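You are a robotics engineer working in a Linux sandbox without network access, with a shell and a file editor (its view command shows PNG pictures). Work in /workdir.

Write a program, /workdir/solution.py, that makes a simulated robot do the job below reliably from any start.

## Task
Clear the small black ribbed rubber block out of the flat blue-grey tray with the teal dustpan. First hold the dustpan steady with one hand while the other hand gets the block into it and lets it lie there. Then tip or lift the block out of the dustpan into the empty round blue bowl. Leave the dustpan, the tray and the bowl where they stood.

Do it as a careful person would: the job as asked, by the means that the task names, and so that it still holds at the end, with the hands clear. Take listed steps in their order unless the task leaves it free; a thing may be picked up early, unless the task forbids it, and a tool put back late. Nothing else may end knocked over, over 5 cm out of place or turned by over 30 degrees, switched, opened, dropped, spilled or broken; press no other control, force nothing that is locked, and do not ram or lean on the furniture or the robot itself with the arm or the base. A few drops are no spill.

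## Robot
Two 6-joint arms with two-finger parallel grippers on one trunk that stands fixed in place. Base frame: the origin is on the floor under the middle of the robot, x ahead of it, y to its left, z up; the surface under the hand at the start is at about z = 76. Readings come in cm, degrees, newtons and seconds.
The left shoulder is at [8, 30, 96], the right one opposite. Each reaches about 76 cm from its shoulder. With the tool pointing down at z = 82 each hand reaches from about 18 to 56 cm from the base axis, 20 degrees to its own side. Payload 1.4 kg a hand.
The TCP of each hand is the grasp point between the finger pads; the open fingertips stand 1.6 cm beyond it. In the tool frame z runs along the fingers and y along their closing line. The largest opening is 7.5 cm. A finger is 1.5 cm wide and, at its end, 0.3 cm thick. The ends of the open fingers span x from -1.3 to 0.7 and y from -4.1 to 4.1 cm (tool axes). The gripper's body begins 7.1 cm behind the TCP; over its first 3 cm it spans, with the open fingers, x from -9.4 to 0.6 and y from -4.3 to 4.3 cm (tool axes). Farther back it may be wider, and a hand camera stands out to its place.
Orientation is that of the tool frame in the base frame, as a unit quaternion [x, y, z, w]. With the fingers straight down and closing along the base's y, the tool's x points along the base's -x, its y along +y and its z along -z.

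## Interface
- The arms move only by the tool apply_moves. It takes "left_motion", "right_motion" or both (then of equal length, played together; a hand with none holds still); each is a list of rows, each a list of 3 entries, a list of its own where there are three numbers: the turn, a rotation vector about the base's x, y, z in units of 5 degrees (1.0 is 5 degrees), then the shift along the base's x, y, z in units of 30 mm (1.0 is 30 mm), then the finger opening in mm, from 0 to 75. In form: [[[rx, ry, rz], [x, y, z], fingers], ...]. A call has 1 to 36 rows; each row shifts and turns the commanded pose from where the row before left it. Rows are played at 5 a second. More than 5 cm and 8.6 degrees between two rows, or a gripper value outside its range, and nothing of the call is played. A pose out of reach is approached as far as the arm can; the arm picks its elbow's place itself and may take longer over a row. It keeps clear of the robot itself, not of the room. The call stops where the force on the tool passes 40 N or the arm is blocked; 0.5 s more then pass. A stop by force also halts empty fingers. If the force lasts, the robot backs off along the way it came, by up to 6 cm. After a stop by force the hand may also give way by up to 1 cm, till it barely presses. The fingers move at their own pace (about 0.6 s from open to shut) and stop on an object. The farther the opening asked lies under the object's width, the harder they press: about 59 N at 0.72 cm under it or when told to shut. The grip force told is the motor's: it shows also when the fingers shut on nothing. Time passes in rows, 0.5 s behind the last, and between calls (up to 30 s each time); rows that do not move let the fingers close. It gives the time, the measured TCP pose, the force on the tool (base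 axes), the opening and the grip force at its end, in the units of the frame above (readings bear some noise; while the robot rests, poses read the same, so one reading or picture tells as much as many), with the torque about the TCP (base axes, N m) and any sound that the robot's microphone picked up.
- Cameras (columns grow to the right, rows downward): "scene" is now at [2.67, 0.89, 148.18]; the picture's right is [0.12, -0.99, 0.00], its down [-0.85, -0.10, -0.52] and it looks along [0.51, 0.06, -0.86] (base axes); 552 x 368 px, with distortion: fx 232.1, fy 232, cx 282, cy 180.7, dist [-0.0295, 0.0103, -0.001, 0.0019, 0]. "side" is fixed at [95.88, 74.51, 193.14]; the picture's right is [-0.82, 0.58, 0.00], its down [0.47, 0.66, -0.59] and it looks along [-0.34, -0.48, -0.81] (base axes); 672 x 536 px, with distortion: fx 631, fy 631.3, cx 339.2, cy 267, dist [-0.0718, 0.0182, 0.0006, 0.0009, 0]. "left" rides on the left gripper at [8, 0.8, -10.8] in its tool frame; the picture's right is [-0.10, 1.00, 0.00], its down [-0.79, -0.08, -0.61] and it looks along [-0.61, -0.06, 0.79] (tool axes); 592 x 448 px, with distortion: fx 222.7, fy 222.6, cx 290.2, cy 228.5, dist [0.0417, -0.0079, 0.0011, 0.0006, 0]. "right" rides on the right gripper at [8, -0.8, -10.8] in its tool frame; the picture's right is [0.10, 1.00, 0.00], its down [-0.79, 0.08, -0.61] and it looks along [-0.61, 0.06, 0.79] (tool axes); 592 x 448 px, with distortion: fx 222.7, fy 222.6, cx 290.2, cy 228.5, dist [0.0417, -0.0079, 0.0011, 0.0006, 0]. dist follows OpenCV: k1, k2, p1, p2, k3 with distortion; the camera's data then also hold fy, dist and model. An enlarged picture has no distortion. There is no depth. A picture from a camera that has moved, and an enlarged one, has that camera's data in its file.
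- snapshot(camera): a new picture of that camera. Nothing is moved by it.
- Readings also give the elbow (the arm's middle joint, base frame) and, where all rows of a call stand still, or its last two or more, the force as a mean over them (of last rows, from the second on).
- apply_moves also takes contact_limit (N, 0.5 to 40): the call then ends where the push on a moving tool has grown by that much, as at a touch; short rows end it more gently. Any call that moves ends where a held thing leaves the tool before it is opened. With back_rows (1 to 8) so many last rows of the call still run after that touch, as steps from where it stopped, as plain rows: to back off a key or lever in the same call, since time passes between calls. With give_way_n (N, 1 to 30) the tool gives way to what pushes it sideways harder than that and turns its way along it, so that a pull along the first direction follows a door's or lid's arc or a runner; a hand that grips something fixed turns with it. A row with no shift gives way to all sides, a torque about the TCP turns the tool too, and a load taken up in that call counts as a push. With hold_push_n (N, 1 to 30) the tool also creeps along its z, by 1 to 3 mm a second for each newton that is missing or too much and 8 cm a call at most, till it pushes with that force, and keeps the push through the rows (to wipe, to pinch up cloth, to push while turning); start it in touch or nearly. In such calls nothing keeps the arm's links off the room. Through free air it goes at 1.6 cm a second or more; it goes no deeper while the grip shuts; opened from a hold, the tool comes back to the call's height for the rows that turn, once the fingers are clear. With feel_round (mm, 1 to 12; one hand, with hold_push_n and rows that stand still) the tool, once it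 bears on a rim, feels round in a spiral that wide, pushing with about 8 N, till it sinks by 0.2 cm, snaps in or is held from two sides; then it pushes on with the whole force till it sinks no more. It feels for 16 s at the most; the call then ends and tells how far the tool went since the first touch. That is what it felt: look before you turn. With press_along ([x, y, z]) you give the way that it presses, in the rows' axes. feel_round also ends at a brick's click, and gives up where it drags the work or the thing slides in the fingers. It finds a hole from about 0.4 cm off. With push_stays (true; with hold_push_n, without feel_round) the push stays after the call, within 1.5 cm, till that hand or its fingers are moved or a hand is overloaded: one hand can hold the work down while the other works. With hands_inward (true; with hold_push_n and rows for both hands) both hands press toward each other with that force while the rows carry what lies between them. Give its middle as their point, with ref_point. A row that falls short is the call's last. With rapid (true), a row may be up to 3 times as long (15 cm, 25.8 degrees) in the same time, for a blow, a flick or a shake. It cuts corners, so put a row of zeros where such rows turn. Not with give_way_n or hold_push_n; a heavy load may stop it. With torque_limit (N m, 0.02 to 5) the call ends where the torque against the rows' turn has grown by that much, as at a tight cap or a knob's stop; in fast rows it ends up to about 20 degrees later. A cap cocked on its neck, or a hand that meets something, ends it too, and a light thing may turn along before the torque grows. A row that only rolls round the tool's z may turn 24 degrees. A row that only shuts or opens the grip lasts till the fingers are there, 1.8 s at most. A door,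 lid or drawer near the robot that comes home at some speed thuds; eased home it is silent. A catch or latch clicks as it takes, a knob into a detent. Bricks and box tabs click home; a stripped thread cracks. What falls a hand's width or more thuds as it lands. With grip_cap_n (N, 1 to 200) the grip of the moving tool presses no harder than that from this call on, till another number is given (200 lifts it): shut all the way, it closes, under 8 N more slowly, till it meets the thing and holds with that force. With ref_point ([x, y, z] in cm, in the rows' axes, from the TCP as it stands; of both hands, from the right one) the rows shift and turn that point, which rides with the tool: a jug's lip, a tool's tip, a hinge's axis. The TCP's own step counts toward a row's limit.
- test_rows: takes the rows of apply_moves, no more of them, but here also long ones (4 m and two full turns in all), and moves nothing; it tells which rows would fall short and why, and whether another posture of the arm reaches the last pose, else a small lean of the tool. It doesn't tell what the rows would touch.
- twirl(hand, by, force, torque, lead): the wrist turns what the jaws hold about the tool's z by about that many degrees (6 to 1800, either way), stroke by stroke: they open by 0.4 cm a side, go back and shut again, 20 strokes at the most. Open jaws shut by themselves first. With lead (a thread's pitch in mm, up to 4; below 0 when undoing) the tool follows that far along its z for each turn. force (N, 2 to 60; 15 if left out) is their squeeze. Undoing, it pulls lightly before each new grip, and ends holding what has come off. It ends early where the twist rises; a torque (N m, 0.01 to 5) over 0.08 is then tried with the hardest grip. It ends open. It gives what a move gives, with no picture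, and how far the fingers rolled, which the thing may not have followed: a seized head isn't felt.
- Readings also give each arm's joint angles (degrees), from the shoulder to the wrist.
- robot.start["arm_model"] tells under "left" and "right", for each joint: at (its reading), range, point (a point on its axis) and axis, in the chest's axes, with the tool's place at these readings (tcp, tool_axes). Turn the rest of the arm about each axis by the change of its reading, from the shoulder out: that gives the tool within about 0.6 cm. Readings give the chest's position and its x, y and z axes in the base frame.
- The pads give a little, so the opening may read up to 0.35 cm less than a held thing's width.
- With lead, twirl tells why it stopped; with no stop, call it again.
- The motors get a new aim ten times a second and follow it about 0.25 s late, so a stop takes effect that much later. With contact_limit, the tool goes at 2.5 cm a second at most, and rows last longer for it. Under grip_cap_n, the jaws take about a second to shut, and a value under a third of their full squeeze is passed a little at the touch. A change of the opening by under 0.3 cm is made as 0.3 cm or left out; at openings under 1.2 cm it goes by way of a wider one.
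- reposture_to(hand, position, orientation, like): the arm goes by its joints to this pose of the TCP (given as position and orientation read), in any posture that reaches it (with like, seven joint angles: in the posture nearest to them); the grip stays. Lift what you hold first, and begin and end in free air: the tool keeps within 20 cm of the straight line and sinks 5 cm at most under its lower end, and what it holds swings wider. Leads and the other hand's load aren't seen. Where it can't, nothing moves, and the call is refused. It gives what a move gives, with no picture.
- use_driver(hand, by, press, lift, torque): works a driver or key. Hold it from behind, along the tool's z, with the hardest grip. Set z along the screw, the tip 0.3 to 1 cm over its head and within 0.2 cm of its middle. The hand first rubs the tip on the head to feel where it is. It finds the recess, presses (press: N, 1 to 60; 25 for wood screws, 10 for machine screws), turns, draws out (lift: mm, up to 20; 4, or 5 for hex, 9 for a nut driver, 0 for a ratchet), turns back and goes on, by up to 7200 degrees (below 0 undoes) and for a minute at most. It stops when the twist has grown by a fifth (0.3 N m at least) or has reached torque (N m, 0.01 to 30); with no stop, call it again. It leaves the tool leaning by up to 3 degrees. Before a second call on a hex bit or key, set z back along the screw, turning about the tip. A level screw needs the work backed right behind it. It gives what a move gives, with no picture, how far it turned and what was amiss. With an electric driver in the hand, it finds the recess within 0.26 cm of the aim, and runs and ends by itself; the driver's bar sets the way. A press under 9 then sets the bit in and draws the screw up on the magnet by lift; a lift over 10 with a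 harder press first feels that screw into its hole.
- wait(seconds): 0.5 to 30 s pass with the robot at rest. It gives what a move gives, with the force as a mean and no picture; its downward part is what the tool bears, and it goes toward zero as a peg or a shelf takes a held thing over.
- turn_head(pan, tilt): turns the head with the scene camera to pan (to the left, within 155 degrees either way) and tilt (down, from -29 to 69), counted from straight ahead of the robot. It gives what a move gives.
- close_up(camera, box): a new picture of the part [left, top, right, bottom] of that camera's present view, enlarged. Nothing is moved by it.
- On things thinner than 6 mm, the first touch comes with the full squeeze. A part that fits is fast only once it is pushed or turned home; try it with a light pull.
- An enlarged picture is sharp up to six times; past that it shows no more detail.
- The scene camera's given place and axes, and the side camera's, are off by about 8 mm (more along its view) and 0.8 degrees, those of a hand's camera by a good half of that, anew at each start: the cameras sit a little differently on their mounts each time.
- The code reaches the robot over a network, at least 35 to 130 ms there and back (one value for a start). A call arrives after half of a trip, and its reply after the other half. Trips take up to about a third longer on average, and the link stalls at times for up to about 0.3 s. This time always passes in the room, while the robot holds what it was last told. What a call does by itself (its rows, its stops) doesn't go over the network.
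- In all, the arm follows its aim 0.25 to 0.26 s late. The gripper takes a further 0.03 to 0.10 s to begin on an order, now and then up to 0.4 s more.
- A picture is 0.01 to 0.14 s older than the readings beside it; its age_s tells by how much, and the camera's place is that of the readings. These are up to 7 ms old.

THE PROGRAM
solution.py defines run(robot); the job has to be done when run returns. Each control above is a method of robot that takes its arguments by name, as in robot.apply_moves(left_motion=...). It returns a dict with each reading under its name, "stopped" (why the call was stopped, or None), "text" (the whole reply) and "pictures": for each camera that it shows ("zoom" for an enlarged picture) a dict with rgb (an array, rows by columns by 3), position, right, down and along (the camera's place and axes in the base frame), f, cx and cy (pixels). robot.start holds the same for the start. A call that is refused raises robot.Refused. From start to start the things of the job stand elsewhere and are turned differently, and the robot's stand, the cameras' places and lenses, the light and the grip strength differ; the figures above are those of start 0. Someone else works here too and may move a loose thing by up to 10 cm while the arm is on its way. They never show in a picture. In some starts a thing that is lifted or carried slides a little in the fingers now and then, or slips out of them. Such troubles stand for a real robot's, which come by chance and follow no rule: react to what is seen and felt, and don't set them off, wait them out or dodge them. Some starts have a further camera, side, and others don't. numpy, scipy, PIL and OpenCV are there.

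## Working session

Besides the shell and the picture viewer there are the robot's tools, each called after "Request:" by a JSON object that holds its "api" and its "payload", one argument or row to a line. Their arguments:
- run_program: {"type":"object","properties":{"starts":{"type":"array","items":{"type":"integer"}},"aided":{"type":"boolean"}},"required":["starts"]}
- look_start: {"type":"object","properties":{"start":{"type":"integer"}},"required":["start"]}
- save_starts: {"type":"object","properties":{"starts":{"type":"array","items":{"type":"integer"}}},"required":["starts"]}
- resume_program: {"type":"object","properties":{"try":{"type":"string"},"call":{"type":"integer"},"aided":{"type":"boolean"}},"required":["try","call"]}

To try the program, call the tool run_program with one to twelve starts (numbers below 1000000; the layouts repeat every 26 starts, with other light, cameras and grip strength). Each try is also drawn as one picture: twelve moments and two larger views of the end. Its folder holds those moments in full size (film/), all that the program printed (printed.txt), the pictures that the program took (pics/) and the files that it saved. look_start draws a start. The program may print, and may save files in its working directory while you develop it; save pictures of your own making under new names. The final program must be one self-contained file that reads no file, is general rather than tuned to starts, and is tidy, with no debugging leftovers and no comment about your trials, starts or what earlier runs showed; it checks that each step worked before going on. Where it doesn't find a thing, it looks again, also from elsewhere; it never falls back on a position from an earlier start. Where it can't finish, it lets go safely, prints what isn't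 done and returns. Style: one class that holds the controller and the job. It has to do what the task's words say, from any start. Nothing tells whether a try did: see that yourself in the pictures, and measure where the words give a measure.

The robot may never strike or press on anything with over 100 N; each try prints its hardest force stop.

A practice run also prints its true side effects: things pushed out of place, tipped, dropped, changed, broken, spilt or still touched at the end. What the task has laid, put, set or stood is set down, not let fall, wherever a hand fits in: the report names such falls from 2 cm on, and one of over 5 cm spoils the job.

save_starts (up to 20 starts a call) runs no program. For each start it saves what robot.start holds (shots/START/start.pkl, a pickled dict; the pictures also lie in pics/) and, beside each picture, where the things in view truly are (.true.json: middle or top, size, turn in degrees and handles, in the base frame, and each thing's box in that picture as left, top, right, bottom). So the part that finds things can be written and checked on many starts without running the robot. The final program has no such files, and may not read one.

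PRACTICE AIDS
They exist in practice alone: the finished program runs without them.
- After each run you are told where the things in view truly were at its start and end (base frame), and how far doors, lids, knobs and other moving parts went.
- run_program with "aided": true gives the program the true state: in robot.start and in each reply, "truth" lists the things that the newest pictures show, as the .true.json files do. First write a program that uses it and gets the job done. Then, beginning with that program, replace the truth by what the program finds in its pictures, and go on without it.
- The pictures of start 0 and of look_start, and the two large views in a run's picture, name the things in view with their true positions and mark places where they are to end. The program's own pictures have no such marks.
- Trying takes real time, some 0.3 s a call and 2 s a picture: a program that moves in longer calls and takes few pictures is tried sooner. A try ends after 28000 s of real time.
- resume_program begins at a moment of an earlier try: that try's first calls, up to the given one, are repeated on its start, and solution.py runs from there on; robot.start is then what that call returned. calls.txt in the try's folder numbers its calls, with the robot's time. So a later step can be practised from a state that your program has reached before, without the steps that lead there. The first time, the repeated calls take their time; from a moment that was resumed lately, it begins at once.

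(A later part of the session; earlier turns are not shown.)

View /tmp/o.png

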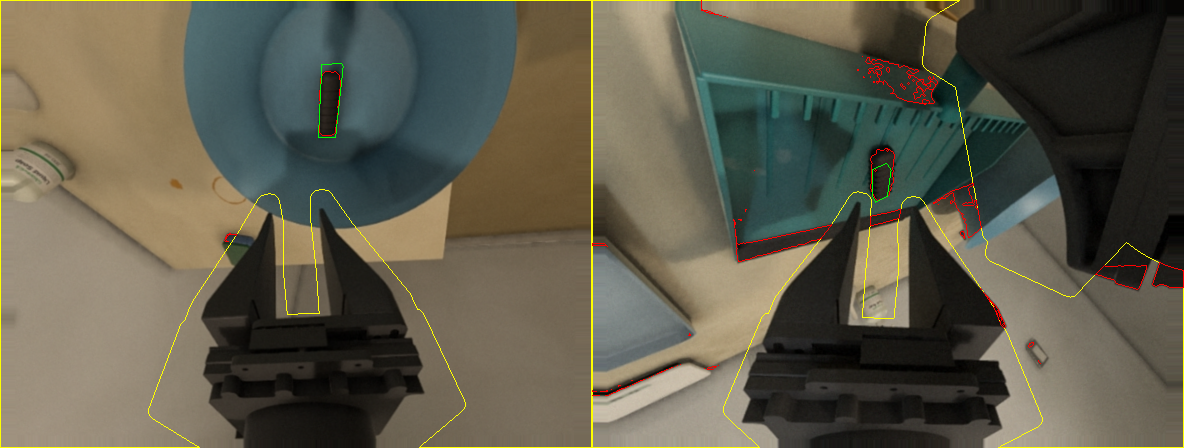

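```bash
cd /workdir; cmp solution.py dev/main.py && echo same; wc -l dev/main.py; cat dev/main.py | sed -n 1,420p
```

```text
same
1031 dev/main.py
"""Lay the rubber block from the tray into the held dustpan, then lift it into the bowl.

Lengths are in cm, angles in degrees, and poses are 4 x 4 matrices in the base frame.
The head camera gives the layout; the hand cameras give each thing relative to the fingers;
heights are felt by touch.
"""
import itertools
from collections import namedtuple

import cv2
import numpy as np
from scipy.spatial import cKDTree
from scipy.spatial.transform import Rotation

TABLE = 76.0
FLOOR = 0.5                     # height of the floors of the tray, the dustpan and the bowl

# The dustpan, in a frame under its middle with x toward the lip.
PAN_LIP, PAN_RUBBER, PAN_KNEE, PAN_BACK = 17.15, 12.65, 0.3, -4.4
PAN_HALF_WIDTH, PAN_WALL = 12.2, 4.8
PAN_FLOOR_MIDDLE = np.array([4.0, 0.0, FLOOR])
HANDLE_ROOT, HANDLE_END = np.array([-4.4, 0.0, 4.0]), np.array([-17.15, 0.0, 5.4])
HANDLE_RADIUS = 1.1
BOWL_HEIGHTS, BOWL_RADII = (0.7, 2.0, 9.3), (7.0, 8.7, 12.4)
TRAY_SIZE = np.array([32.0, 24.0, 2.2])
BLOCK_SIZE = np.array([6.6, 2.1, 1.6])
BLOCK_MIDDLE = np.array([0.0, 0.0, FLOOR + BLOCK_SIZE[2] / 2])

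SIDE = {"left": 1.0, "right": -1.0}
DOWN = np.diag([-1.0, 1.0, -1.0])           # fingers down, hand camera on the robot's side
GRIP_POINT = np.array([-0.3, 0.0, 0.8])     # in the tool frame, between the ends of the pads
HAND_CAMERA = np.array([8.0, 0.0, -10.8])
CAMERA_OFFSETS = np.linspace(-1.2, 1.2, 49)
TRUNK_FRONT = 21.0              # the hand cameras stay ahead of this
HOVER, NEAR = 8.0, 5.0          # a hand looks from this far back along its fingers before it comes down
BOWL_RISE = 7.0                 # and from this much higher over the bowl, so that the block clears its rim
BLOCK_OPENING, RELEASE_OPENING, PAN_OPENING = 4.6, 3.2, 5.5
PAN_SQUEEZE, BLOCK_SQUEEZE = 25, 200
GRIP_WIDTHS = {"handle": (1.5, 3.0), "wall": (0.08, 1.0), "block": (1.0, 3.2)}
PITCHES, ROLLS = np.arange(-45.0, 21, 5), np.arange(-32.0, 33, 4)
GOOD_FIT = {"pan": 0.75, "bowl": 0.7, "tray": 0.6, "block": 0.6}

Grip = namedtuple("Grip", "cost pose point yaw pitch roll twist")
Target = namedtuple("Target", "name points yaws rise")


def frame(position, rotation):
    """Poses from positions and rotation matrices."""
    position, rotation = np.asarray(position, float), np.asarray(rotation, float)
    pose = np.zeros(np.broadcast_shapes(position.shape[:-1], rotation.shape[:-2]) + (4, 4))
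    pose[..., :3, :3], pose[..., :3, 3], pose[..., 3, 3] = rotation, position, 1.0
    return pose


def euler(axes, *angles):
    """Rotation matrices from (arrays of) angles about the named moving axes."""
    result = np.eye(3)
    for axis, angle in zip(axes, angles):
        k = "XYZ".index(axis)
        i, j = (k + 1) % 3, (k + 2) % 3
        turn = np.zeros(np.shape(angle) + (3, 3))
        turn[..., k, k] = 1.0
        turn[..., i, i] = turn[..., j, j] = np.cos(np.radians(angle))
        turn[..., j, i] = np.sin(np.radians(angle))
        turn[..., i, j] = -turn[..., j, i]
        result = result @ turn
    return result


def standing(x, y, yaw=0.0):
    """The pose of a thing that stands on the table."""
    return frame([x, y, TABLE], euler("Z", yaw))


def placed(pose, points):
    """Points of a pose's own frame in the base frame."""
    origin = pose[..., None, :3, 3] if np.ndim(points) > 1 else pose[..., :3, 3]
    return np.asarray(points, float) @ np.swapaxes(pose[..., :3, :3], -1, -2) + origin


def shifted(pose, shift):
    return frame(pose[..., :3, 3] + shift, pose[..., :3, :3])


def backed(pose, distance, rise=0.0):
    """The tool's pose after drawing it back along its fingers and raising it."""
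    return shifted(pose, [0, 0, rise] - distance * pose[..., :3, 2])


def yaw_of(pose):
    return np.degrees(np.arctan2(pose[1, 0], pose[0, 0]))


def apart(first, second):
    """The level distance between two poses."""
    return np.linalg.norm(first[:2, 3] - second[:2, 3])


def turn_between(first, second, period=360.0):
    """The least turn about the vertical from one pose to another, for a thing that repeats after the period."""
    return (yaw_of(second) - yaw_of(first) + period / 2) % period - period / 2


def alike(first, second, tolerance):
    """Whether two poses of a thing agree: within the tolerance, and five degrees for each cm of it."""
    return apart(first, second) < tolerance and abs(turn_between(first, second)) < 5 * tolerance


def grid(*values):
    return np.array(list(itertools.product(*values)), float)


def ring(radius, height, count):
    angle = np.linspace(0, 2 * np.pi, count, endpoint=False)
    return np.stack([radius * np.cos(angle), radius * np.sin(angle), np.full(count, height)], axis=1)


def wired(part, step):
    """Points along all lines between a part's corners, at most a step apart."""
    return np.vstack([np.linspace(a, b, int(np.linalg.norm(b - a) / step) + 2)
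                      for a, b in itertools.combinations(part, 2)])


def cloud(parts, step):
    """Points spread over parts, about a step apart."""
    points = np.vstack([wired(part, step) for part in parts])
    return points[np.unique(np.round(points / step), axis=0, return_index=True)[1]]


class DustpanJob:
    """The controller of both arms, their sight, and the job."""

    def __init__(self, robot):
        self.robot = robot
        self.state = dict(robot.start)
        self.arms = {hand: self.measure_arm(hand) for hand in SIDE}
        self.aim = {hand: self.pose(hand) for hand in SIDE}
        self.opening = {hand: self.width(hand) for hand in SIDE}
        self.silhouettes, self.edges = self.make_shapes()
        self.hand_balls = {}
        self.table_colours = {camera: self.table_colour(robot.start["pictures"][camera])
                              for camera in ("scene", *SIDE)}
        self.finger_edges = {hand: np.zeros((2, len(CAMERA_OFFSETS))) for hand in SIDE}
        self.things = {}
        self.sightings = {}
        self.tried = {hand: [] for hand in SIDE}
        self.errors = {hand: np.zeros(3) for hand in SIDE}
        self.scene_box = None
        self.holder, self.picker = "left", "right"
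        self.gripped = {hand: None for hand in SIDE}
        self.pan_grip = None
        self.pan_home = None
        self.block_grip = None

    # ------------------------------------------------------------------ shapes

    @staticmethod
    def make_shapes():
        """For each container, the convex parts that show its colour, and points on what a hand could hit."""
        w = PAN_HALF_WIDTH
        walls = [grid([PAN_BACK], [-w, w], [0, PAN_WALL])]
        walls += [np.array([[PAN_BACK, y, 0], [PAN_BACK, y, PAN_WALL], [PAN_KNEE, y, PAN_WALL],
                            [PAN_RUBBER + 2, y, 0.6], [PAN_RUBBER + 2, y, 0.2]]) for y in (-w, w)]
        floor = grid([PAN_BACK, PAN_RUBBER], [-w, w], [0.4])
        comb = grid([PAN_BACK + 1.5], [-w, w], [PAN_WALL - 0.8])
        section = ring(HANDLE_RADIUS, 0, 10)[:, [2, 0, 1]]
        handle = np.vstack([HANDLE_ROOT + section, HANDLE_END + [1.2, 0, -0.1] + section, HANDLE_END + 0.4 * section])
        x, y, z = TRAY_SIZE / [2, 2, 1]
        tray = np.vstack([corner + ring(2.0, 0, 12) for corner in grid([2 - x, x - 2], [2 - y, y - 2], [z])])
        rim = [grid([-x, x], [side], [z]) for side in (-y, y)] + [grid([side], [-y, y], [z]) for side in (-x, x)]
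        bowl = [ring(np.interp(z, BOWL_HEIGHTS, BOWL_RADII), z, 72) for z in np.linspace(2, BOWL_HEIGHTS[-1], 8)]
        pan = [wired(part, 2.0) for part in walls + [floor]] + [handle]
        silhouettes = {"pan": pan, "tray": [tray], "bowl": bowl[-1:]}
        edges = {"pan": cloud(walls + [comb, handle], 0.8), "tray": cloud(rim, 0.6), "bowl": np.vstack(bowl)}
        return silhouettes, edges

    @staticmethod
    def hand_parts(opening):
        """The gripper's plate and fingers as convex parts in the tool frame."""
        parts = [grid([-9.4, -0.3], [-4.5, 4.5], [-6.3, -9.0])]
        for side in (-1, 1):
            inner = side * opening / 2
            tip = grid([-1.1, 0.6], [inner, inner + side * 0.3], [1.6])
            waist = grid([-2.5, 0.6], [inner, inner + side * 1.0], [-1.5])
            root = grid([-9.0, 0.0], [inner, inner + side * 2.6], [-5.6, -7.1])
            parts += [np.vstack([tip, waist]), np.vstack([waist, root])]
        return parts

    def body(self, hand, poses, opening):
        """The hand and its arm at these tool poses as balls: their middles and radii."""
        key = (hand, round(opening, 1))
        if key not in self.hand_balls:
            skin = cloud(self.hand_parts(opening), 1.4)
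            stalk = np.linspace([-1.5, 0, -15.0], [8.6, 0.8 * SIDE[hand], -11.6], 6)
            motor = np.linspace([-4.4, 0, -10.0], [-4.4, 0, -17.0], 3)
            radii = np.r_[np.zeros(len(skin)), [0.7] * 5, 1.7, [3.4] * 3]
            self.hand_balls[key] = np.vstack([skin, stalk, motor]), radii
        middles, radii = self.hand_balls[key]
        joints = self.joints(hand, poses)[0]
        _, elbow, forearm, wrist = self.chain(hand, joints)
        bulge = wrist + 6.5 * euler("ZY", joints[..., 0], joints[..., 3])[..., 0]
        arm = [np.linspace(elbow, forearm, 7, axis=-2), np.linspace(wrist, bulge, 2, axis=-2)]
        return np.concatenate([placed(poses, middles), *arm], axis=-2), np.r_[radii, [4.3] * 9]

    # ------------------------------------------------------------------ kinematics

    def measure_arm(self, hand):
        """Link lengths and offsets from the robot's own arm model."""
        model = self.robot.start["arm_model"][hand]
        chest = np.array(self.robot.start["chest position"])
        base, shoulder, _, elbow, forearm, hinge, roll = np.array(model["point"]) + chest
        axis = np.array(model["axis"][6])
        wrist = roll + axis * np.dot(hinge - roll, axis)
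        lower, link = forearm - elbow, wrist - forearm
        bend = np.degrees(np.arctan2(lower[2], np.hypot(*lower[:2])) + np.arctan2(-link[0], -link[2]))
        return {"base": np.r_[base[:2], shoulder[2]], "offset": np.hypot(*(shoulder - base)[:2]),
                "links": [np.linalg.norm(part) for part in (elbow - shoulder, lower, link)],
                "wrist": np.array(model["tool_axes"]) @ (wrist - chest - model["tcp"]),
                "wrist_zero": model["at"][4] - bend}

    def joints(self, hand, poses):
        """The arm's angles at tool poses, and whether it reaches them with some room to spare."""
        arm = self.arms[hand]
        upper, lower, link = arm["links"]
        x, y, z = np.moveaxis(placed(poses, arm["wrist"]) - arm["base"], -1, 0)
        bearing = np.degrees(np.arctan2(y, x))
        local = euler("Z", -bearing) @ poses[..., :3, :3] @ DOWN
        pitch = np.arctan2(local[..., 0, 2], local[..., 2, 2])
        swing = -np.arcsin(np.clip(local[..., 1, 2], -1, 1))
        twist = np.arctan2(local[..., 1, 0], local[..., 1, 1])
        out, up = np.hypot(x, y) - arm["offset"] + link * np.sin(pitch), z + link * np.cos(pitch)
        span, rise = np.hypot(out, up), np.arctan2(up, out)
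        first = rise + np.arccos(np.clip((span ** 2 + upper ** 2 - lower ** 2) / (2 * span * upper), -1, 1))
        second = rise - np.arccos(np.clip((span ** 2 + lower ** 2 - upper ** 2) / (2 * span * lower), -1, 1))
        angles = np.stack([bearing, *np.degrees([first, second, pitch, swing, twist])], axis=-1)
        wrist = arm["wrist_zero"] + angles[..., 2] + angles[..., 3]
        reached = ((span > 15) & (span < upper + lower - 1.6) & (np.abs(wrist) < 82)
                   & (np.abs(angles[..., 4]) < 78) & (np.abs(angles[..., 5]) < 106)
                   & (placed(poses, HAND_CAMERA)[..., 0] > TRUNK_FRONT))
        return angles, reached

    def chain(self, hand, joints):
        """Where the shoulder, the elbow, the forearm's end and the wrist lie."""
        arm = self.arms[hand]
        bearing, first, second, pitch = np.moveaxis(joints[..., :4], -1, 0)
        points = [arm["base"]]
        for length, rise in zip([arm["offset"], *arm["links"]], (0.0, first, second, -90 - pitch)):
            points.append(points[-1] + length * euler("ZY", bearing, -rise)[..., 0])
        return points[1:]

    def tool_at(self, hand, joints):
        rotation = euler("ZYXZ", *np.moveaxis(joints[..., [0, 3, 4, 5]], -1, 0)) @ DOWN
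        return frame(self.chain(hand, joints)[-1] - rotation @ self.arms[hand]["wrist"], rotation)

    # ------------------------------------------------------------------ planning

    def obstacles(self, hand, things=None, other_pose=None):
        """A search tree of all that a hand has to keep clear of, the other arm included."""
        things = {**self.things, **(things or {})}
        other = "left" if hand == "right" else "right"
        poses = [self.pose(other) if other_pose is None else other_pose]
        if other == self.holder and self.holds_pan():
            poses.append(things["pan"] @ self.pan_grip)
        middles, radii = self.body(other, np.array(poses), self.width(other))
        ways = np.vstack([grid(*[(-1, 1)] * 3) / np.sqrt(3), np.eye(3), -np.eye(3)])
        clouds = [middles[..., None, :] + (radii[:, None, None] + 1.0) * ways]
        clouds += [placed(things[name], points) for name, points in self.edges.items() if name in things]
        return cKDTree(np.vstack([points.reshape(-1, 3) for points in clouds]), leafsize=32)

    def clearance(self, hand, poses, opening, obstacles, fingers_may_touch=False):
        """The least room round the hand at each pose; the fingers need less than the rest."""
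        middles, radii = self.body(hand, poses, opening)
        depth = np.einsum("...pk,...k->...p", middles - poses[..., None, :3, 3], poses[..., :3, 2])
        fingers = (depth > -4.5) & (radii == 0)
        room = np.empty(depth.shape)
        for part in (radii == 0, radii > 0):
            reach = 3.6 + radii[part].max()
            room[..., part] = obstacles.query(middles[..., part, :], distance_upper_bound=reach)[0] - radii[part]
        above = middles[..., 2] - radii - TABLE - FLOOR
        return np.where(fingers, room + (9.0 if fingers_may_touch else 1.0), np.minimum(room, above)).min(axis=-1)

    def reach(self, hand, poses, rise=0.0):
        """The arm's angles at poses, allowing for the hand's last error, and whether it can come down on them."""
        joints, reached = self.joints(hand, shifted(poses, self.errors[hand]))
        return joints, reached & self.joints(hand, backed(poses, HOVER, rise))[1]

    def reachable_grips(self, hand, points, yaws, pitches=PITCHES, rolls=ROLLS, rise=0.0):
        """All grips at the points that the arm reaches, cheapest first, as a Grip of arrays.

        Yaw is the direction of the gripped bar, pitch the lean along it, and roll the lean across it.
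        A grip like one that was tried before costs more, so that a new attempt looks from elsewhere.
        """
        index, yaw, pitch, roll = (a.ravel() for a in np.meshgrid(np.arange(len(points)), yaws, pitches, rolls))
        point, rotation = np.asarray(points)[index], euler("ZXY", yaw, roll, pitch) @ DOWN
        poses = frame(point - rotation @ GRIP_POINT, rotation)
        joints, reached = self.reach(hand, poses, rise)
        stretch, twist = np.maximum(48 - joints[:, 1] + joints[:, 2], 0), joints[:, 5]
        cost = (roll / 22) ** 2 + (pitch / 28) ** 2 + (stretch / 12) ** 2 + (twist / 150) ** 2
        for camera in self.tried[hand]:
            cost += 2.0 * (np.linalg.norm(placed(poses, HAND_CAMERA) - camera, axis=1) < 4.0)
        order = np.flatnonzero(reached)
        order = order[np.argsort(cost[order])]
        return Grip(*(column[order] for column in (cost, poses, point, yaw, pitch, roll, twist)))

    def clearest(self, hand, grips, opening, obstacles, extra=0.0, limit=np.inf, fingers_may_touch=False):
        """The best of these grips once the room round the hand is counted in; None if none costs under the limit."""
        cost = grips.cost + extra
        order = np.argsort(cost)
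        best = None
        for first in range(0, min(len(order), 1200), 8):
            batch = order[first:first + 8]
            if cost[batch[0]] >= limit:
                break
            room = self.clearance(hand, grips.pose[batch], opening, obstacles, fingers_may_touch)
            total = np.where(room > 0.7, cost[batch] + np.maximum(3.2 - room, 0) ** 2, np.inf)
            k = np.argmin(total)
            if total[k] < limit:
                limit, best = total[k], Grip(total[k], *(column[batch[k]] for column in grips[1:]))
        return best

    def plan_hold(self, pan, pull):
        """A grip on the dustpan that allows this pull and leaves its floor free: by the handle, else by a wall."""
        handle = [HANDLE_ROOT + share * (HANDLE_END - HANDLE_ROOT) for share in (0.6, 0.35)]
        wall = [[x, y, FLOOR + 1.3] for x in (0.5, 3.5, 6.5, 9.0) for y in (-PAN_HALF_WIDTH, PAN_HALF_WIDTH)]
        floor = placed(pan, PAN_FLOOR_MIDDLE) + pull
        passing = {name: shifted(self.things[name], np.linspace(0, -pull, 5)) for name in ("bowl", "tray")}
        obstacles = self.obstacles(self.holder, {"pan": pan, **passing})
        for points, rolls, cost in ((handle, ROLLS[2:-2], 0.0), (wall, [0.0], 6.0)):
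            grips = self.reachable_grips(self.holder, placed(pan, points), yaw_of(pan) + np.array([0, 180]),
                                         np.arange(-45.0, 46, 5), rolls)
            pulled = shifted(grips.pose, pull)
            reached = self.reach(self.holder, pulled)[1]
            middles, radii = self.body(self.holder, pulled, 2.0)
            room = (np.linalg.norm(middles[..., :2] - floor[:2], axis=-1) - radii).min(axis=-1)
            extra = np.where(reached, cost + (np.maximum(14 - room, 0) / 3.5) ** 2, np.inf)
            grip = self.clearest(self.holder, grips, PAN_OPENING, obstacles, extra, fingers_may_touch=True)
            if grip:
                return grip
        return None

    def possible_pulls(self, pan):
        """Shifts of the dustpan, aside and toward the robot, that keep it on the bench and off the other things."""
        lip = np.linspace([PAN_LIP, -PAN_HALF_WIDTH, 0], [PAN_LIP, PAN_HALF_WIDTH, 0], 25)
        outline = placed(pan, np.vstack([self.edges["pan"], lip]))
        others = [placed(self.things[name], self.edges[name]) for name in ("tray", "bowl")]
        bench_front = min(points[points[:, 2] < TABLE + 2.5, 0].min() for points in others)
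        longest = max(placed(pan, PAN_FLOOR_MIDDLE)[0] - 7.0 - bench_front, 0.0)
        pulls = grid(np.linspace(0, -longest, min(int(longest / 3) + 1, 4)), [-3.0, 0.0, 2.0, 4.0, 6.0], [0.0])
        ways = np.linspace(0, pulls, 5)[:, :, None]
        free = np.ones(len(pulls), bool)
        for points in others:
            gaps = cKDTree(points).query(outline + ways)[0].min(axis=-1)
            free &= gaps.min(axis=0) > np.minimum(gaps[0], 3.5) - 0.3
        return pulls[free]

    def plan_pan(self):
        """How to hold the dustpan, how far to draw it near, and where the block is to lie for both hands."""
        pan, options = self.things["pan"], []
        for pull in self.possible_pulls(pan):
            hold = self.plan_hold(pan, pull)
            if hold is None:
                continue
            moved = shifted(pan, pull)
            scenes = (self.obstacles(self.picker, {"pan": moved}, shifted(hold.pose, pull)),
                      self.obstacles(self.holder, {"pan": moved}, self.parking(self.picker)))
            effort = 0.5 * hold.cost + (1.2 + 0.08 * np.linalg.norm(pull) if pull.any() else 0.0)
            for spot in grid([3.0, 4.5, 6.0], [-5.0, -2.5, 0.0, 2.5, 5.0], [BLOCK_MIDDLE[2]]):
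                grips = [self.reachable_grips(hand, [placed(moved, spot) + stray], np.arange(0, 360, 20),
                                              PITCHES[1::2], ROLLS[::2])
                         for hand, stray in ((self.picker, 0.0), (self.holder, [2.0, -SIDE[self.holder], 0.0]))]
                for yaw in range(0, 180, 20):
                    lays, takes = (Grip(*(column[g.yaw % 180 == yaw] for column in g)) for g in grips)
                    takes = takes._replace(cost=takes.cost + self.taking_cost(takes))
                    if len(lays.cost) and len(takes.cost):
                        bound = effort + lays.cost.min() + takes.cost.min()
                        options.append((bound, effort, lays, takes, scenes, (hold, pull, spot, yaw)))
        best_cost, best = np.inf, None
        for bound, effort, lays, takes, scenes, plan in sorted(options, key=lambda option: option[0]):
            if bound >= best_cost:
                break
            spare = best_cost - effort
            lay = self.clearest(self.picker, lays, RELEASE_OPENING, scenes[0], limit=spare - takes.cost.min())
            take = lay and self.clearest(self.holder, takes, BLOCK_OPENING, scenes[1], limit=spare - lay.cost)
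            if take:
                best_cost, best = effort + lay.cost + take.cost, plan
        if best is None:
            raise RuntimeError("the dustpan stands where the hands can't both work on it")
        return best

    @staticmethod
    def taking_cost(grips):
        """A lean across the block keeps one open finger off the floor, so it costs more at taking than at laying."""
        return (grips.roll / 14) ** 2

    def plan_lay(self, hand, target, pitch, roll=0.0, twist=0.0):
        """The best way to lay the block, taken at these angles, at one of the target's points and yaws; or None."""
        points = placed(self.things[target.name], target.points)
        grips = self.reachable_grips(hand, points, target.yaws, pitch + np.arange(-10, 11, 5), ROLLS, target.rise)
        obstacles = self.obstacles(hand)
        way = placed(np.linspace(backed(grips.pose, 0.0, 2.5), backed(grips.pose, NEAR, target.rise), 3), GRIP_POINT)
        half = euler("Z", grips.yaw)[..., 0] * BLOCK_SIZE[0] / 2
        room = obstacles.query(np.vstack([way + half, way - half]), distance_upper_bound=3.2)[0].min(axis=0)
        flaws = [(grips.pitch - pitch) / 12, (grips.roll - roll) / 30, (grips.twist - twist) / 150,
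                 np.linalg.norm(grips.point - points[0], axis=1) / 4, np.maximum(3.2 - room, 0)]
        return self.clearest(hand, grips, RELEASE_OPENING, obstacles, np.square(flaws).sum(axis=0))

    def plan_take(self, hand, target):
        """The grip on the block, and the opening for it, that serves best for laying it at the target."""
        block = self.things["block"]
        lays = [self.plan_lay(hand, target, pitch) for pitch in PITCHES[1::2]]
        cost, twist = np.transpose([(lay.cost, lay.twist) if lay else (50.0, 0.0) for lay in lays])
        grips = self.reachable_grips(hand, placed(block, BLOCK_MIDDLE + grid([0, -1.2, 1.2], [0], [0])),
                                     yaw_of(block) + np.array([0, 180]))
        extra = (np.interp(grips.pitch, PITCHES[1::2], cost)
                 + ((np.interp(grips.pitch, PITCHES[1::2], twist) - grips.twist) / 150) ** 2
                 + self.taking_cost(grips) + np.linalg.norm(grips.point[:, :2] - block[:2, 3], axis=1))
        obstacles = self.obstacles(hand)
        rims = cKDTree(np.vstack([placed(self.things[name], points)[:, :2] for name, points in self.edges.items()]))
        options = []
        for opening, cost in ((BLOCK_OPENING, 0.0), (RELEASE_OPENING + 0.2, 1.5)):
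```

```bash
cd /workdir; sed -n 420,760p dev/main.py
```

```text
        for opening, cost in ((BLOCK_OPENING, 0.0), (RELEASE_OPENING + 0.2, 1.5)):
            closing_line = placed(grips.pose, GRIP_POINT + grid([0], np.linspace(-0.5, 0.5, 9) * opening, [0]))
            free = rims.query(closing_line[..., :2], distance_upper_bound=1.0)[0].min(axis=-1) > 0.45
            grip = self.clearest(hand, grips, opening, obstacles, np.where(free, extra + cost, np.inf))
            if grip:
                options.append((grip, opening))
        if not options:
            raise RuntimeError("the block lies where the hand can't take it")
        return min(options, key=lambda option: option[0].cost)

    @staticmethod
    def parking(hand):
        return frame([28.0, 40.0 * SIDE[hand], TABLE + 20], DOWN)

    # ------------------------------------------------------------------ motion

    def pose(self, hand):
        return frame(self.state[f"{hand}_position"], Rotation.from_quat(self.state[f"{hand}_orientation"]).as_matrix())

    def width(self, hand):
        return self.state[f"{hand}_width"]

    def play(self, hand, path, **options):
        """Lead a hand's aim through these poses, one row each; tell whether it went all the way."""
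        path = np.concatenate([[self.aim[hand]], path])
        turns = Rotation.from_matrix(path[1:, :3, :3] @ np.swapaxes(path[:-1, :3, :3], 1, 2)).as_rotvec(degrees=True)
        rows = [[(turn / 5).tolist(), (shift / 3).tolist(), float(np.clip(10 * self.opening[hand], 0, 75))]
                for turn, shift in zip(turns, np.diff(path[:, :3, 3], axis=0))]
        for first in range(0, len(rows), 36):
            reply = self.robot.apply_moves(**{f"{hand}_motion": rows[first:first + 36]}, **options)
            self.state.update(reply)
            if reply["stopped"] or "out of reach" in reply["text"]:
                self.aim[hand] = self.pose(hand)
                return False
        self.aim[hand] = path[-1]
        return True

    def glide(self, hand, goal, step=2.0):
        """Lead the aim straight to a pose."""
        start = self.aim[hand]
        shift = goal[:3, 3] - start[:3, 3]
        turn = Rotation.from_matrix(goal[:3, :3] @ start[:3, :3].T).as_rotvec(degrees=True)
        count = int(max(np.linalg.norm(shift) / step, np.linalg.norm(turn) / 5)) + 1
        share = np.arange(1, count + 1)[:, None] / count
        rotations = Rotation.from_rotvec(share * turn, degrees=True).as_matrix() @ start[:3, :3]
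        return self.play(hand, frame(start[:3, 3] + share * shift, rotations))

    def steer(self, hand, goal, step=2.0, tries=3):
        """Bring the tool itself, which trails its aim, straight to a pose."""
        for attempt in range(tries):
            error = goal[:3, 3] - self.pose(hand)[:3, 3]
            if attempt and np.linalg.norm(error) < 0.3:
                break
            if not self.glide(hand, frame(self.aim[hand][:3, 3] + error, goal[:3, :3]), step):
                return False
        return True

    def travel(self, hand, goal):
        """Go to a pose by way of the joints, arching over whatever stands in the way."""
        obstacles = self.obstacles(hand)
        start, end = self.joints(hand, np.array([self.aim[hand], goal]))[0]
        share = np.linspace(0, 1, 41)[:, None]
        arch = np.minimum(1, 1.6 * np.sin(np.pi * share)) * [0, 1, 1, -1, 0, 0]

        def lack_of_room(lift):
            poses = self.tool_at(hand, start + share * (end - start) + lift * arch)
            room = self.clearance(hand, poses, self.opening[hand], obstacles)
            room = np.minimum(room, obstacles.query(placed(poses, GRIP_POINT))[0] - 2.0)
            return (np.maximum(3.5 - room, 0) ** 2).sum() + 0.2 * lift

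        joints = start + share * (end - start) + min((0, 2, 4, 7, 10, 14), key=lack_of_room) * arch
        poses = self.tool_at(hand, joints)
        turns = Rotation.from_matrix(poses[1:, :3, :3] @ np.swapaxes(poses[:-1, :3, :3], 1, 2)).magnitude()
        rows = np.maximum(np.linalg.norm(np.diff(poses[:, :3, 3], axis=0), axis=1) / 2.6, np.degrees(turns) / 6.5)
        rows = np.r_[0, np.cumsum(rows + 1e-6)]
        marks = np.linspace(0, rows[-1], int(rows[-1]) + 2)[1:]
        joints = np.stack([np.interp(marks, rows, column) for column in joints.T], axis=1)
        return self.play(hand, np.concatenate([self.tool_at(hand, joints[:-1]), [goal]]))

    def touch_down(self, hand, goal):
        """Lower the tool, square to its closing line, until it rests lightly on the floor at the goal."""
        across = goal[:3, 1]
        up = ([0, 0, 1] - across[2] * across) / (1 - across[2] ** 2)
        floor = placed(goal, GRIP_POINT)[2] - BLOCK_SIZE[2] / 2
        lowest = placed(goal, np.vstack(self.hand_parts(self.width(hand))))[:, 2].min()
        goal = shifted(goal, max(floor - lowest, 0.0) * up)
        if not self.steer(hand, shifted(goal, 2.5 * up), tries=1):
            return False
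        stalls = 0
        for _ in range(14):
            before = self.pose(hand)[:3, 3]
            error = goal[:3, 3] + (before[2] - goal[2, 3]) * up - before
            sideways = np.clip(0.7 * error, -0.6, 0.6) * (not stalls and np.linalg.norm(error) > 0.3)
            if not self.glide(hand, shifted(self.aim[hand], sideways - 0.6 * up)):
                return False
            height = self.pose(hand)[2, 3]
            lag = height - self.aim[hand][2, 3]
            stalls = stalls + 1 if before[2] - height < 0.2 else 0
            if stalls >= 2 and lag > 1.6:
                sinking = abs(across[2]) * max(self.width(hand) - BLOCK_SIZE[1], 0) / 2     # as leaning fingers close
                self.glide(hand, shifted(self.aim[hand], (lag - 0.9 - sinking) * up))
                return height < goal[2, 3] + 2.5
        return False

    def fingers(self, hand, opening, **options):
        self.opening[hand] = opening
        self.play(hand, [self.aim[hand]] * 3, **options)
        return self.width(hand)

    def withdraw(self, hand, rise=0.0):
        """Lift off the floor, then draw back the way the hand came."""
        pose = self.pose(hand)
        way = np.linspace(backed(pose, 0.0, 1.2), backed(pose, HOVER - 0.5, rise + 1.0), int((HOVER + rise) / 2) + 1)
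        return self.play(hand, np.concatenate([[backed(pose, 0.0, 0.3)], way]))

    def park(self, hand):
        for _ in range(2):
            if apart(self.aim[hand], self.parking(hand)) < 1.0 or self.travel(hand, self.parking(hand)):
                return
        raise RuntimeError(f"the {hand} arm is blocked")

    # ------------------------------------------------------------------ sight

    @staticmethod
    def project(view, points):
        """Pixels and depths of points."""
        local = (points - view["position"]) @ np.array([view["right"], view["down"], view["along"]]).T
        depth = local[..., 2]
        return local[..., :2] / np.maximum(depth, 0.1)[..., None] * view["f"] + [view["cx"], view["cy"]], depth

    @staticmethod
    def ground(view, pixels, height):
        """Where the rays through pixels meet a level plane."""
        u, v = np.moveaxis((np.asarray(pixels, float) - [view["cx"], view["cy"]]) / view["f"], -1, 0)
        rays = u[..., None] * view["right"] + v[..., None] * view["down"] + view["along"]
        return view["position"] + rays * ((height - view["position"][2]) / np.minimum(rays[..., 2:], -1e-3))

    def draw(self, view, parts, pose, scale=1.0):
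        """The silhouette of convex parts at a pose."""
        canvas = np.zeros([int(n * scale) for n in view["rgb"].shape[:2]], np.uint8)
        for part in parts:
            pixels, depth = self.project(view, placed(pose, part))
            pixels = (pixels[depth > 1.0] + 0.5) * scale - 0.5
            if len(pixels) > 2:
                cv2.fillConvexPoly(canvas, cv2.convexHull(np.int32(pixels * 16)), 1, cv2.LINE_8, 4)
        return canvas.astype(np.float32)

    @staticmethod
    def colours(rgb):
        """The logs of green over red, of blue over green, and of green."""
        red, green, blue = cv2.split(np.log(cv2.GaussianBlur(rgb.astype(np.float32), (0, 0), 1.0) + 4))
        return green - red, blue - green, green

    def table_colour(self, view):
        """The bench top's colour in a camera, against which all other colours are judged."""
        pixels, depth = self.project(view, grid(np.linspace(42, 78, 40), np.linspace(-50, 50, 80), [TABLE]))
        seen = (depth > 1) & np.all((pixels >= 0) & (pixels < view["rgb"].shape[1::-1]), axis=1)
        u, v = pixels[seen].astype(int).T
        samples = np.stack([channel[v, u] for channel in self.colours(view["rgb"])], axis=1)
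        samples = samples[samples[:, 2] > np.percentile(samples[:, 2], 90) - 0.6]
        coolness = samples[:, 0] + samples[:, 1]
        return np.median(samples[coolness < np.percentile(coolness, 10) + 0.2, :2], axis=0)

    def look(self, camera):
        """A new picture, ready for finding things: of the bench for the head, else the hand's whole view."""
        if camera in SIDE:
            return self.prepare(camera, self.robot.snapshot(camera=camera)["pictures"][camera])
        if self.scene_box is None:
            self.robot.turn_head(pan=0, tilt=55)
            picture = self.robot.snapshot(camera=camera)["pictures"][camera]
            pixels = self.project(picture, grid([34, 86], [-54, 54], [TABLE]))[0]
            self.scene_box = np.clip([pixels.min(axis=0), pixels.max(axis=0)], 0, picture["rgb"].shape[1::-1])
        box = [int(edge) for edge in self.scene_box.ravel()]
        return self.prepare(camera, self.robot.close_up(camera=camera, box=box)["pictures"]["zoom"])

    def mounting_error(self, hand, view, light):
        """How far aside a hand's camera sits, going by the open fingers' inner edges in all its pictures so far."""
        pose, edges = self.pose(hand), self.finger_edges[hand]
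        if self.width(hand) > 3.0:
            for edge, side in zip(edges, (-1, 1)):
                aside = (side * self.width(hand) / 2 - CAMERA_OFFSETS)[:, None, None] * [0, 1, 0]
                lines = placed(pose, np.linspace([-0.8, 0, 1.6], [-2.0, 0, -0.6], 12) + aside)
                pixels = self.project(view, lines)[0].astype(np.float32)
                edge += side * np.gradient(cv2.remap(light, pixels, None, cv2.INTER_LINEAR).mean(axis=1))
        return pose[:3, 1] * CAMERA_OFFSETS[edges.argmax(axis=1)].mean() * edges.any()

    def prepare(self, camera, picture):
        """Undo a picture's distortion, and add what the robot leaves open in it and each thing's colour mask."""
        view = dict(picture, camera=camera)
        if "dist" in picture:
            lens, plain = (np.array([[view["f"], 0, view["cx"]], [0, fy, view["cy"]], [0, 0, 1]])
                           for fy in (view["fy"], view["f"]))
            maps = cv2.initUndistortRectifyMap(lens, np.array(view["dist"]), None, plain,
                                               view["rgb"].shape[1::-1], cv2.CV_32FC1)
            view["rgb"] = cv2.remap(view["rgb"], *maps, cv2.INTER_LINEAR, borderMode=cv2.BORDER_REPLICATE)
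        cyan, blue, light = self.colours(view["rgb"])
        if camera in SIDE:
            view["position"] = view["position"] + self.mounting_error(camera, view, light)
        hidden = np.zeros(light.shape, np.float32)
        for hand in SIDE:
            hidden += self.draw(view, self.hand_parts(self.width(hand)), self.pose(hand))
            if hand != camera:
                middles, radii = self.body(hand, self.pose(hand), self.width(hand))
                for pixel, depth, radius in zip(*self.project(view, middles), radii):
                    if 0 < radius < depth:
                        cv2.circle(hidden, np.int32(pixel).tolist(), int(view["f"] * (radius + 1) / depth), 1, -1)
        view["open"] = cv2.dilate(hidden, cv2.getStructuringElement(cv2.MORPH_ELLIPSE, (17, 17))) == 0

        cyan, blue = cyan - self.table_colours[camera][0], blue - self.table_colours[camera][1]
        kernel = np.ones((int(view["f"] * 5.0 / max(view["position"][2] - TABLE, 14)) | 1,) * 2, np.uint8)
        dark = cv2.morphologyEx(light, cv2.MORPH_BLACKHAT, kernel)
        dull = cv2.morphologyEx(np.clip(cyan, 0.15, 0.55), cv2.MORPH_BLACKHAT, kernel)
        view["black"] = dark + 1.6 * dull
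        view["tinted"] = (cyan > 0.14) & (cyan - blue > -0.02)
        neutral = (cyan < 0.36) & (blue > 0.07) & (blue < 0.3)
        view["masks"] = {"pan": [(cyan > 0.27) & (cyan - blue > 0.24) & (blue > -0.08)],
                         "bowl": [(cyan > 0.25) & (cyan - blue < 0.24) & (blue > 0.22)],
                         "tray": [(cyan + blue > 0.27) & (cyan > 0.07) & (cyan < 0.27) & (dark < 0.9)],
                         "block": [(view["black"] > level) & neutral for level in (0.4, 0.55, 0.75, 1.0)]}
        return view

    def fit(self, view, name, starts, mask):
        """The pose at which a thing's silhouette covers its colour best, and how well (0 to 1).

        In a hand's camera it is also fitted in height and lean: that takes up the
        difference between the hand's true pose and its reading.
        """
        parts = self.silhouettes[name]
        mask = mask & view["open"]
        free = view["camera"] in SIDE
        pivot = self.pose(view["camera"])[:3, 3] if free else np.zeros(3)

        def shrunk(scale):
            return [cv2.resize(image.astype(np.float32), [int(n * scale) for n in mask.shape[::-1]],
                               interpolation=cv2.INTER_AREA) for image in (mask, view["open"])]

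        def moved(change):
            lean = euler("XY", *change[3:5])
            upright = frame(start[:3, 3] + change[:3], euler("Z", change[5]) @ start[:3, :3])
            return frame(pivot - lean @ pivot, lean) @ upright

        def misfit(change):
            return cv2.GaussianBlur(self.draw(view, parts, moved(change), scale) * visible - seen, (0, 0), blur).ravel()

        seen, visible = shrunk(0.5)
        start = min(starts, key=lambda pose: np.abs(self.draw(view, parts, pose, 0.5) * visible - seen).sum())
        size = np.sqrt(mask.sum() + 1)
        used = [0, 1] + ([2, 3, 4] if free else []) + ([] if name == "bowl" else [5])
        steps = np.diag([0.25, 0.25, 0.25, 1.0, 1.0, 1.2])[used]
        spread = np.array([30, 30, 0.5, 2.5, 2.5, 90])[used]
        change = np.zeros(6)
        for scale, blur, stride in ((0.5, size / 30, 2.5), (1.0, 1.5, 0.8)):
            seen, visible = shrunk(scale)
            prior = (scale * max(size / 20, 2) / spread) ** 2
            for _ in range(8):
                slopes = np.array([(misfit(change + step) - misfit(change - step)) / (2 * step.sum())
                                   for step in stride * steps], float)
                gradient = slopes @ misfit(change) + prior * change[used]
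                update = np.linalg.solve(slopes @ slopes.T + np.diag(prior), gradient)
                change[used] -= update
                if np.all(np.abs(update) < 0.15 * stride * steps.sum(axis=1)):
                    break
        drawn = (self.draw(view, parts, moved(change)) > 0) & view["open"]
        near = cv2.dilate(drawn.astype(np.uint8), np.ones((int(size / 3) + 3,) * 2, np.uint8)) > 0
        return moved(change), (drawn & mask).sum() / max((drawn | mask & near).sum(), 1)

    def patches(self, view, name):
        """The patches of a thing's colour that have about its size: a first guess at its pose, and the mask."""
        height = TABLE + (BOWL_HEIGHTS[-1] if name == "bowl" else 1.4)
        for mask in view["masks"][name]:
            mask = (mask & view["open"]).astype(np.uint8)
            for operation in (cv2.MORPH_CLOSE, cv2.MORPH_OPEN):
                mask = cv2.morphologyEx(mask, operation, np.ones((3, 3), np.uint8))
            for contour in cv2.findContours(mask, cv2.RETR_EXTERNAL, cv2.CHAIN_APPROX_SIMPLE)[0]:
                outline = self.ground(view, contour[:, 0], height)[:, :2].astype(np.float32)
                (x, y), sides, angle = cv2.minAreaRect(outline)
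                if name == "block":
                    cut_off = contour.min() == 0 or np.any(contour.max(axis=0) + 1 == mask.shape[::-1])
                    likely = 3.5 < max(sides) < 11 and 1.2 < min(sides) < 5.5 and not cut_off
                else:
                    likely = 170 < cv2.contourArea(outline) < 1100
                if likely and 28 < x < 85 and abs(y) < 58:
                    patch = cv2.drawContours(np.zeros_like(mask), [contour], 0, 1, -1) > 0
                    yield standing(x, y, angle + 90 * (sides[1] > sides[0])), patch

    def outline_match(self, view, places):
        """For blocks at rows of x, y and yaw, how much of the outline the picture shows as a sharp edge (0 to 1)."""
        middle = np.c_[places[:, :2], np.full(len(places), TABLE + BLOCK_MIDDLE[2])]
        ray = middle - view["position"]
        distance = np.linalg.norm(ray, axis=1, keepdims=True)
        along = euler("Z", places[:, 2])[..., 0]
        across = np.cross(along, ray / distance)
        slant = np.linalg.norm(across, axis=1, keepdims=True)
        length = BLOCK_SIZE[0] / 2 + 0.45 * np.sqrt(1 - slant ** 2) / slant
        margin = np.maximum(2.0 * distance / view["f"], 0.2)
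        outline = np.vstack([grid(np.linspace(-0.8, 0.8, 11), [-1, 1]), grid([-1, 1], np.linspace(-0.5, 0.5, 5))])
        black, seen = [], 1.0
        for out in (-margin, margin):
            axes = np.stack([along * (length + out / slant), across / slant * (BLOCK_SIZE[1] / 2 + out)], axis=1)
            pixels = self.project(view, middle[:, None] + outline @ axes)[0].astype(np.float32)
            black.append(cv2.remap(view["black"], pixels, None, cv2.INTER_LINEAR))
            seen = seen * cv2.remap(view["open"].astype(np.uint8), pixels, None, cv2.INTER_NEAREST)
        return (np.tanh((black[0] - black[1]) / 0.4) * seen).mean(axis=1)

    def fit_block(self, view, guess):
        """The block's pose near a guess, going by its outline, which tells it from its shadow; and how well it fits."""
        place = np.r_[guess[:2, 3], yaw_of(guess)]
        for step in (0.3, 0.08):
            places = place + grid(*[np.arange(-5, 6)] * 3) * [step, step, 18 * step]
            match = self.outline_match(view, places)
            place = places[np.argmax(match)]
        return standing(*place), match.max()

    def find(self, view, name, near=None):
        """Search a picture for a patch of a thing's colour and shape, if need be near a pose; its pose, or None."""
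        turns = {"pan": range(0, 360, 15), "tray": range(0, 180, 15), "bowl": [0]}
        best_score, best = -np.inf, None
        for guess, patch in self.patches(view, name):
            if near is not None and apart(guess, near) > 12:
                continue
            if name == "block":
                pose, quality = self.fit_block(view, guess)
                if near is None and not self.resting_place(pose):
                    quality -= 0.25     # out on the bench, it has to be beyond doubt
            else:
                starts = [standing(*guess[:2, 3], yaw_of(guess) + turn) for turn in turns[name]]
                pose, quality = self.fit(view, name, starts, patch)
            score = quality
            if near is not None:
                score -= 0.015 * apart(pose, near) + 0.003 * abs(turn_between(near, pose, 180))
            if quality > GOOD_FIT[name] and score > best_score:
                best_score, best = score, pose
        return best

    def refit(self, view, name, expected):
        """The pose of the dustpan, the bowl or the tray near where it is expected; or None."""
        starts = [shifted(expected, shift) for shift in grid(*[np.arange(-9, 10, 3)] * 2, [0])]
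        mask, = view["masks"][name]
        if name != "tray":
            view = dict(view, open=view["open"] & (mask | ~view["tinted"]))     # leaves out glare and shade
        pose, quality = self.fit(view, name, starts, mask)
```

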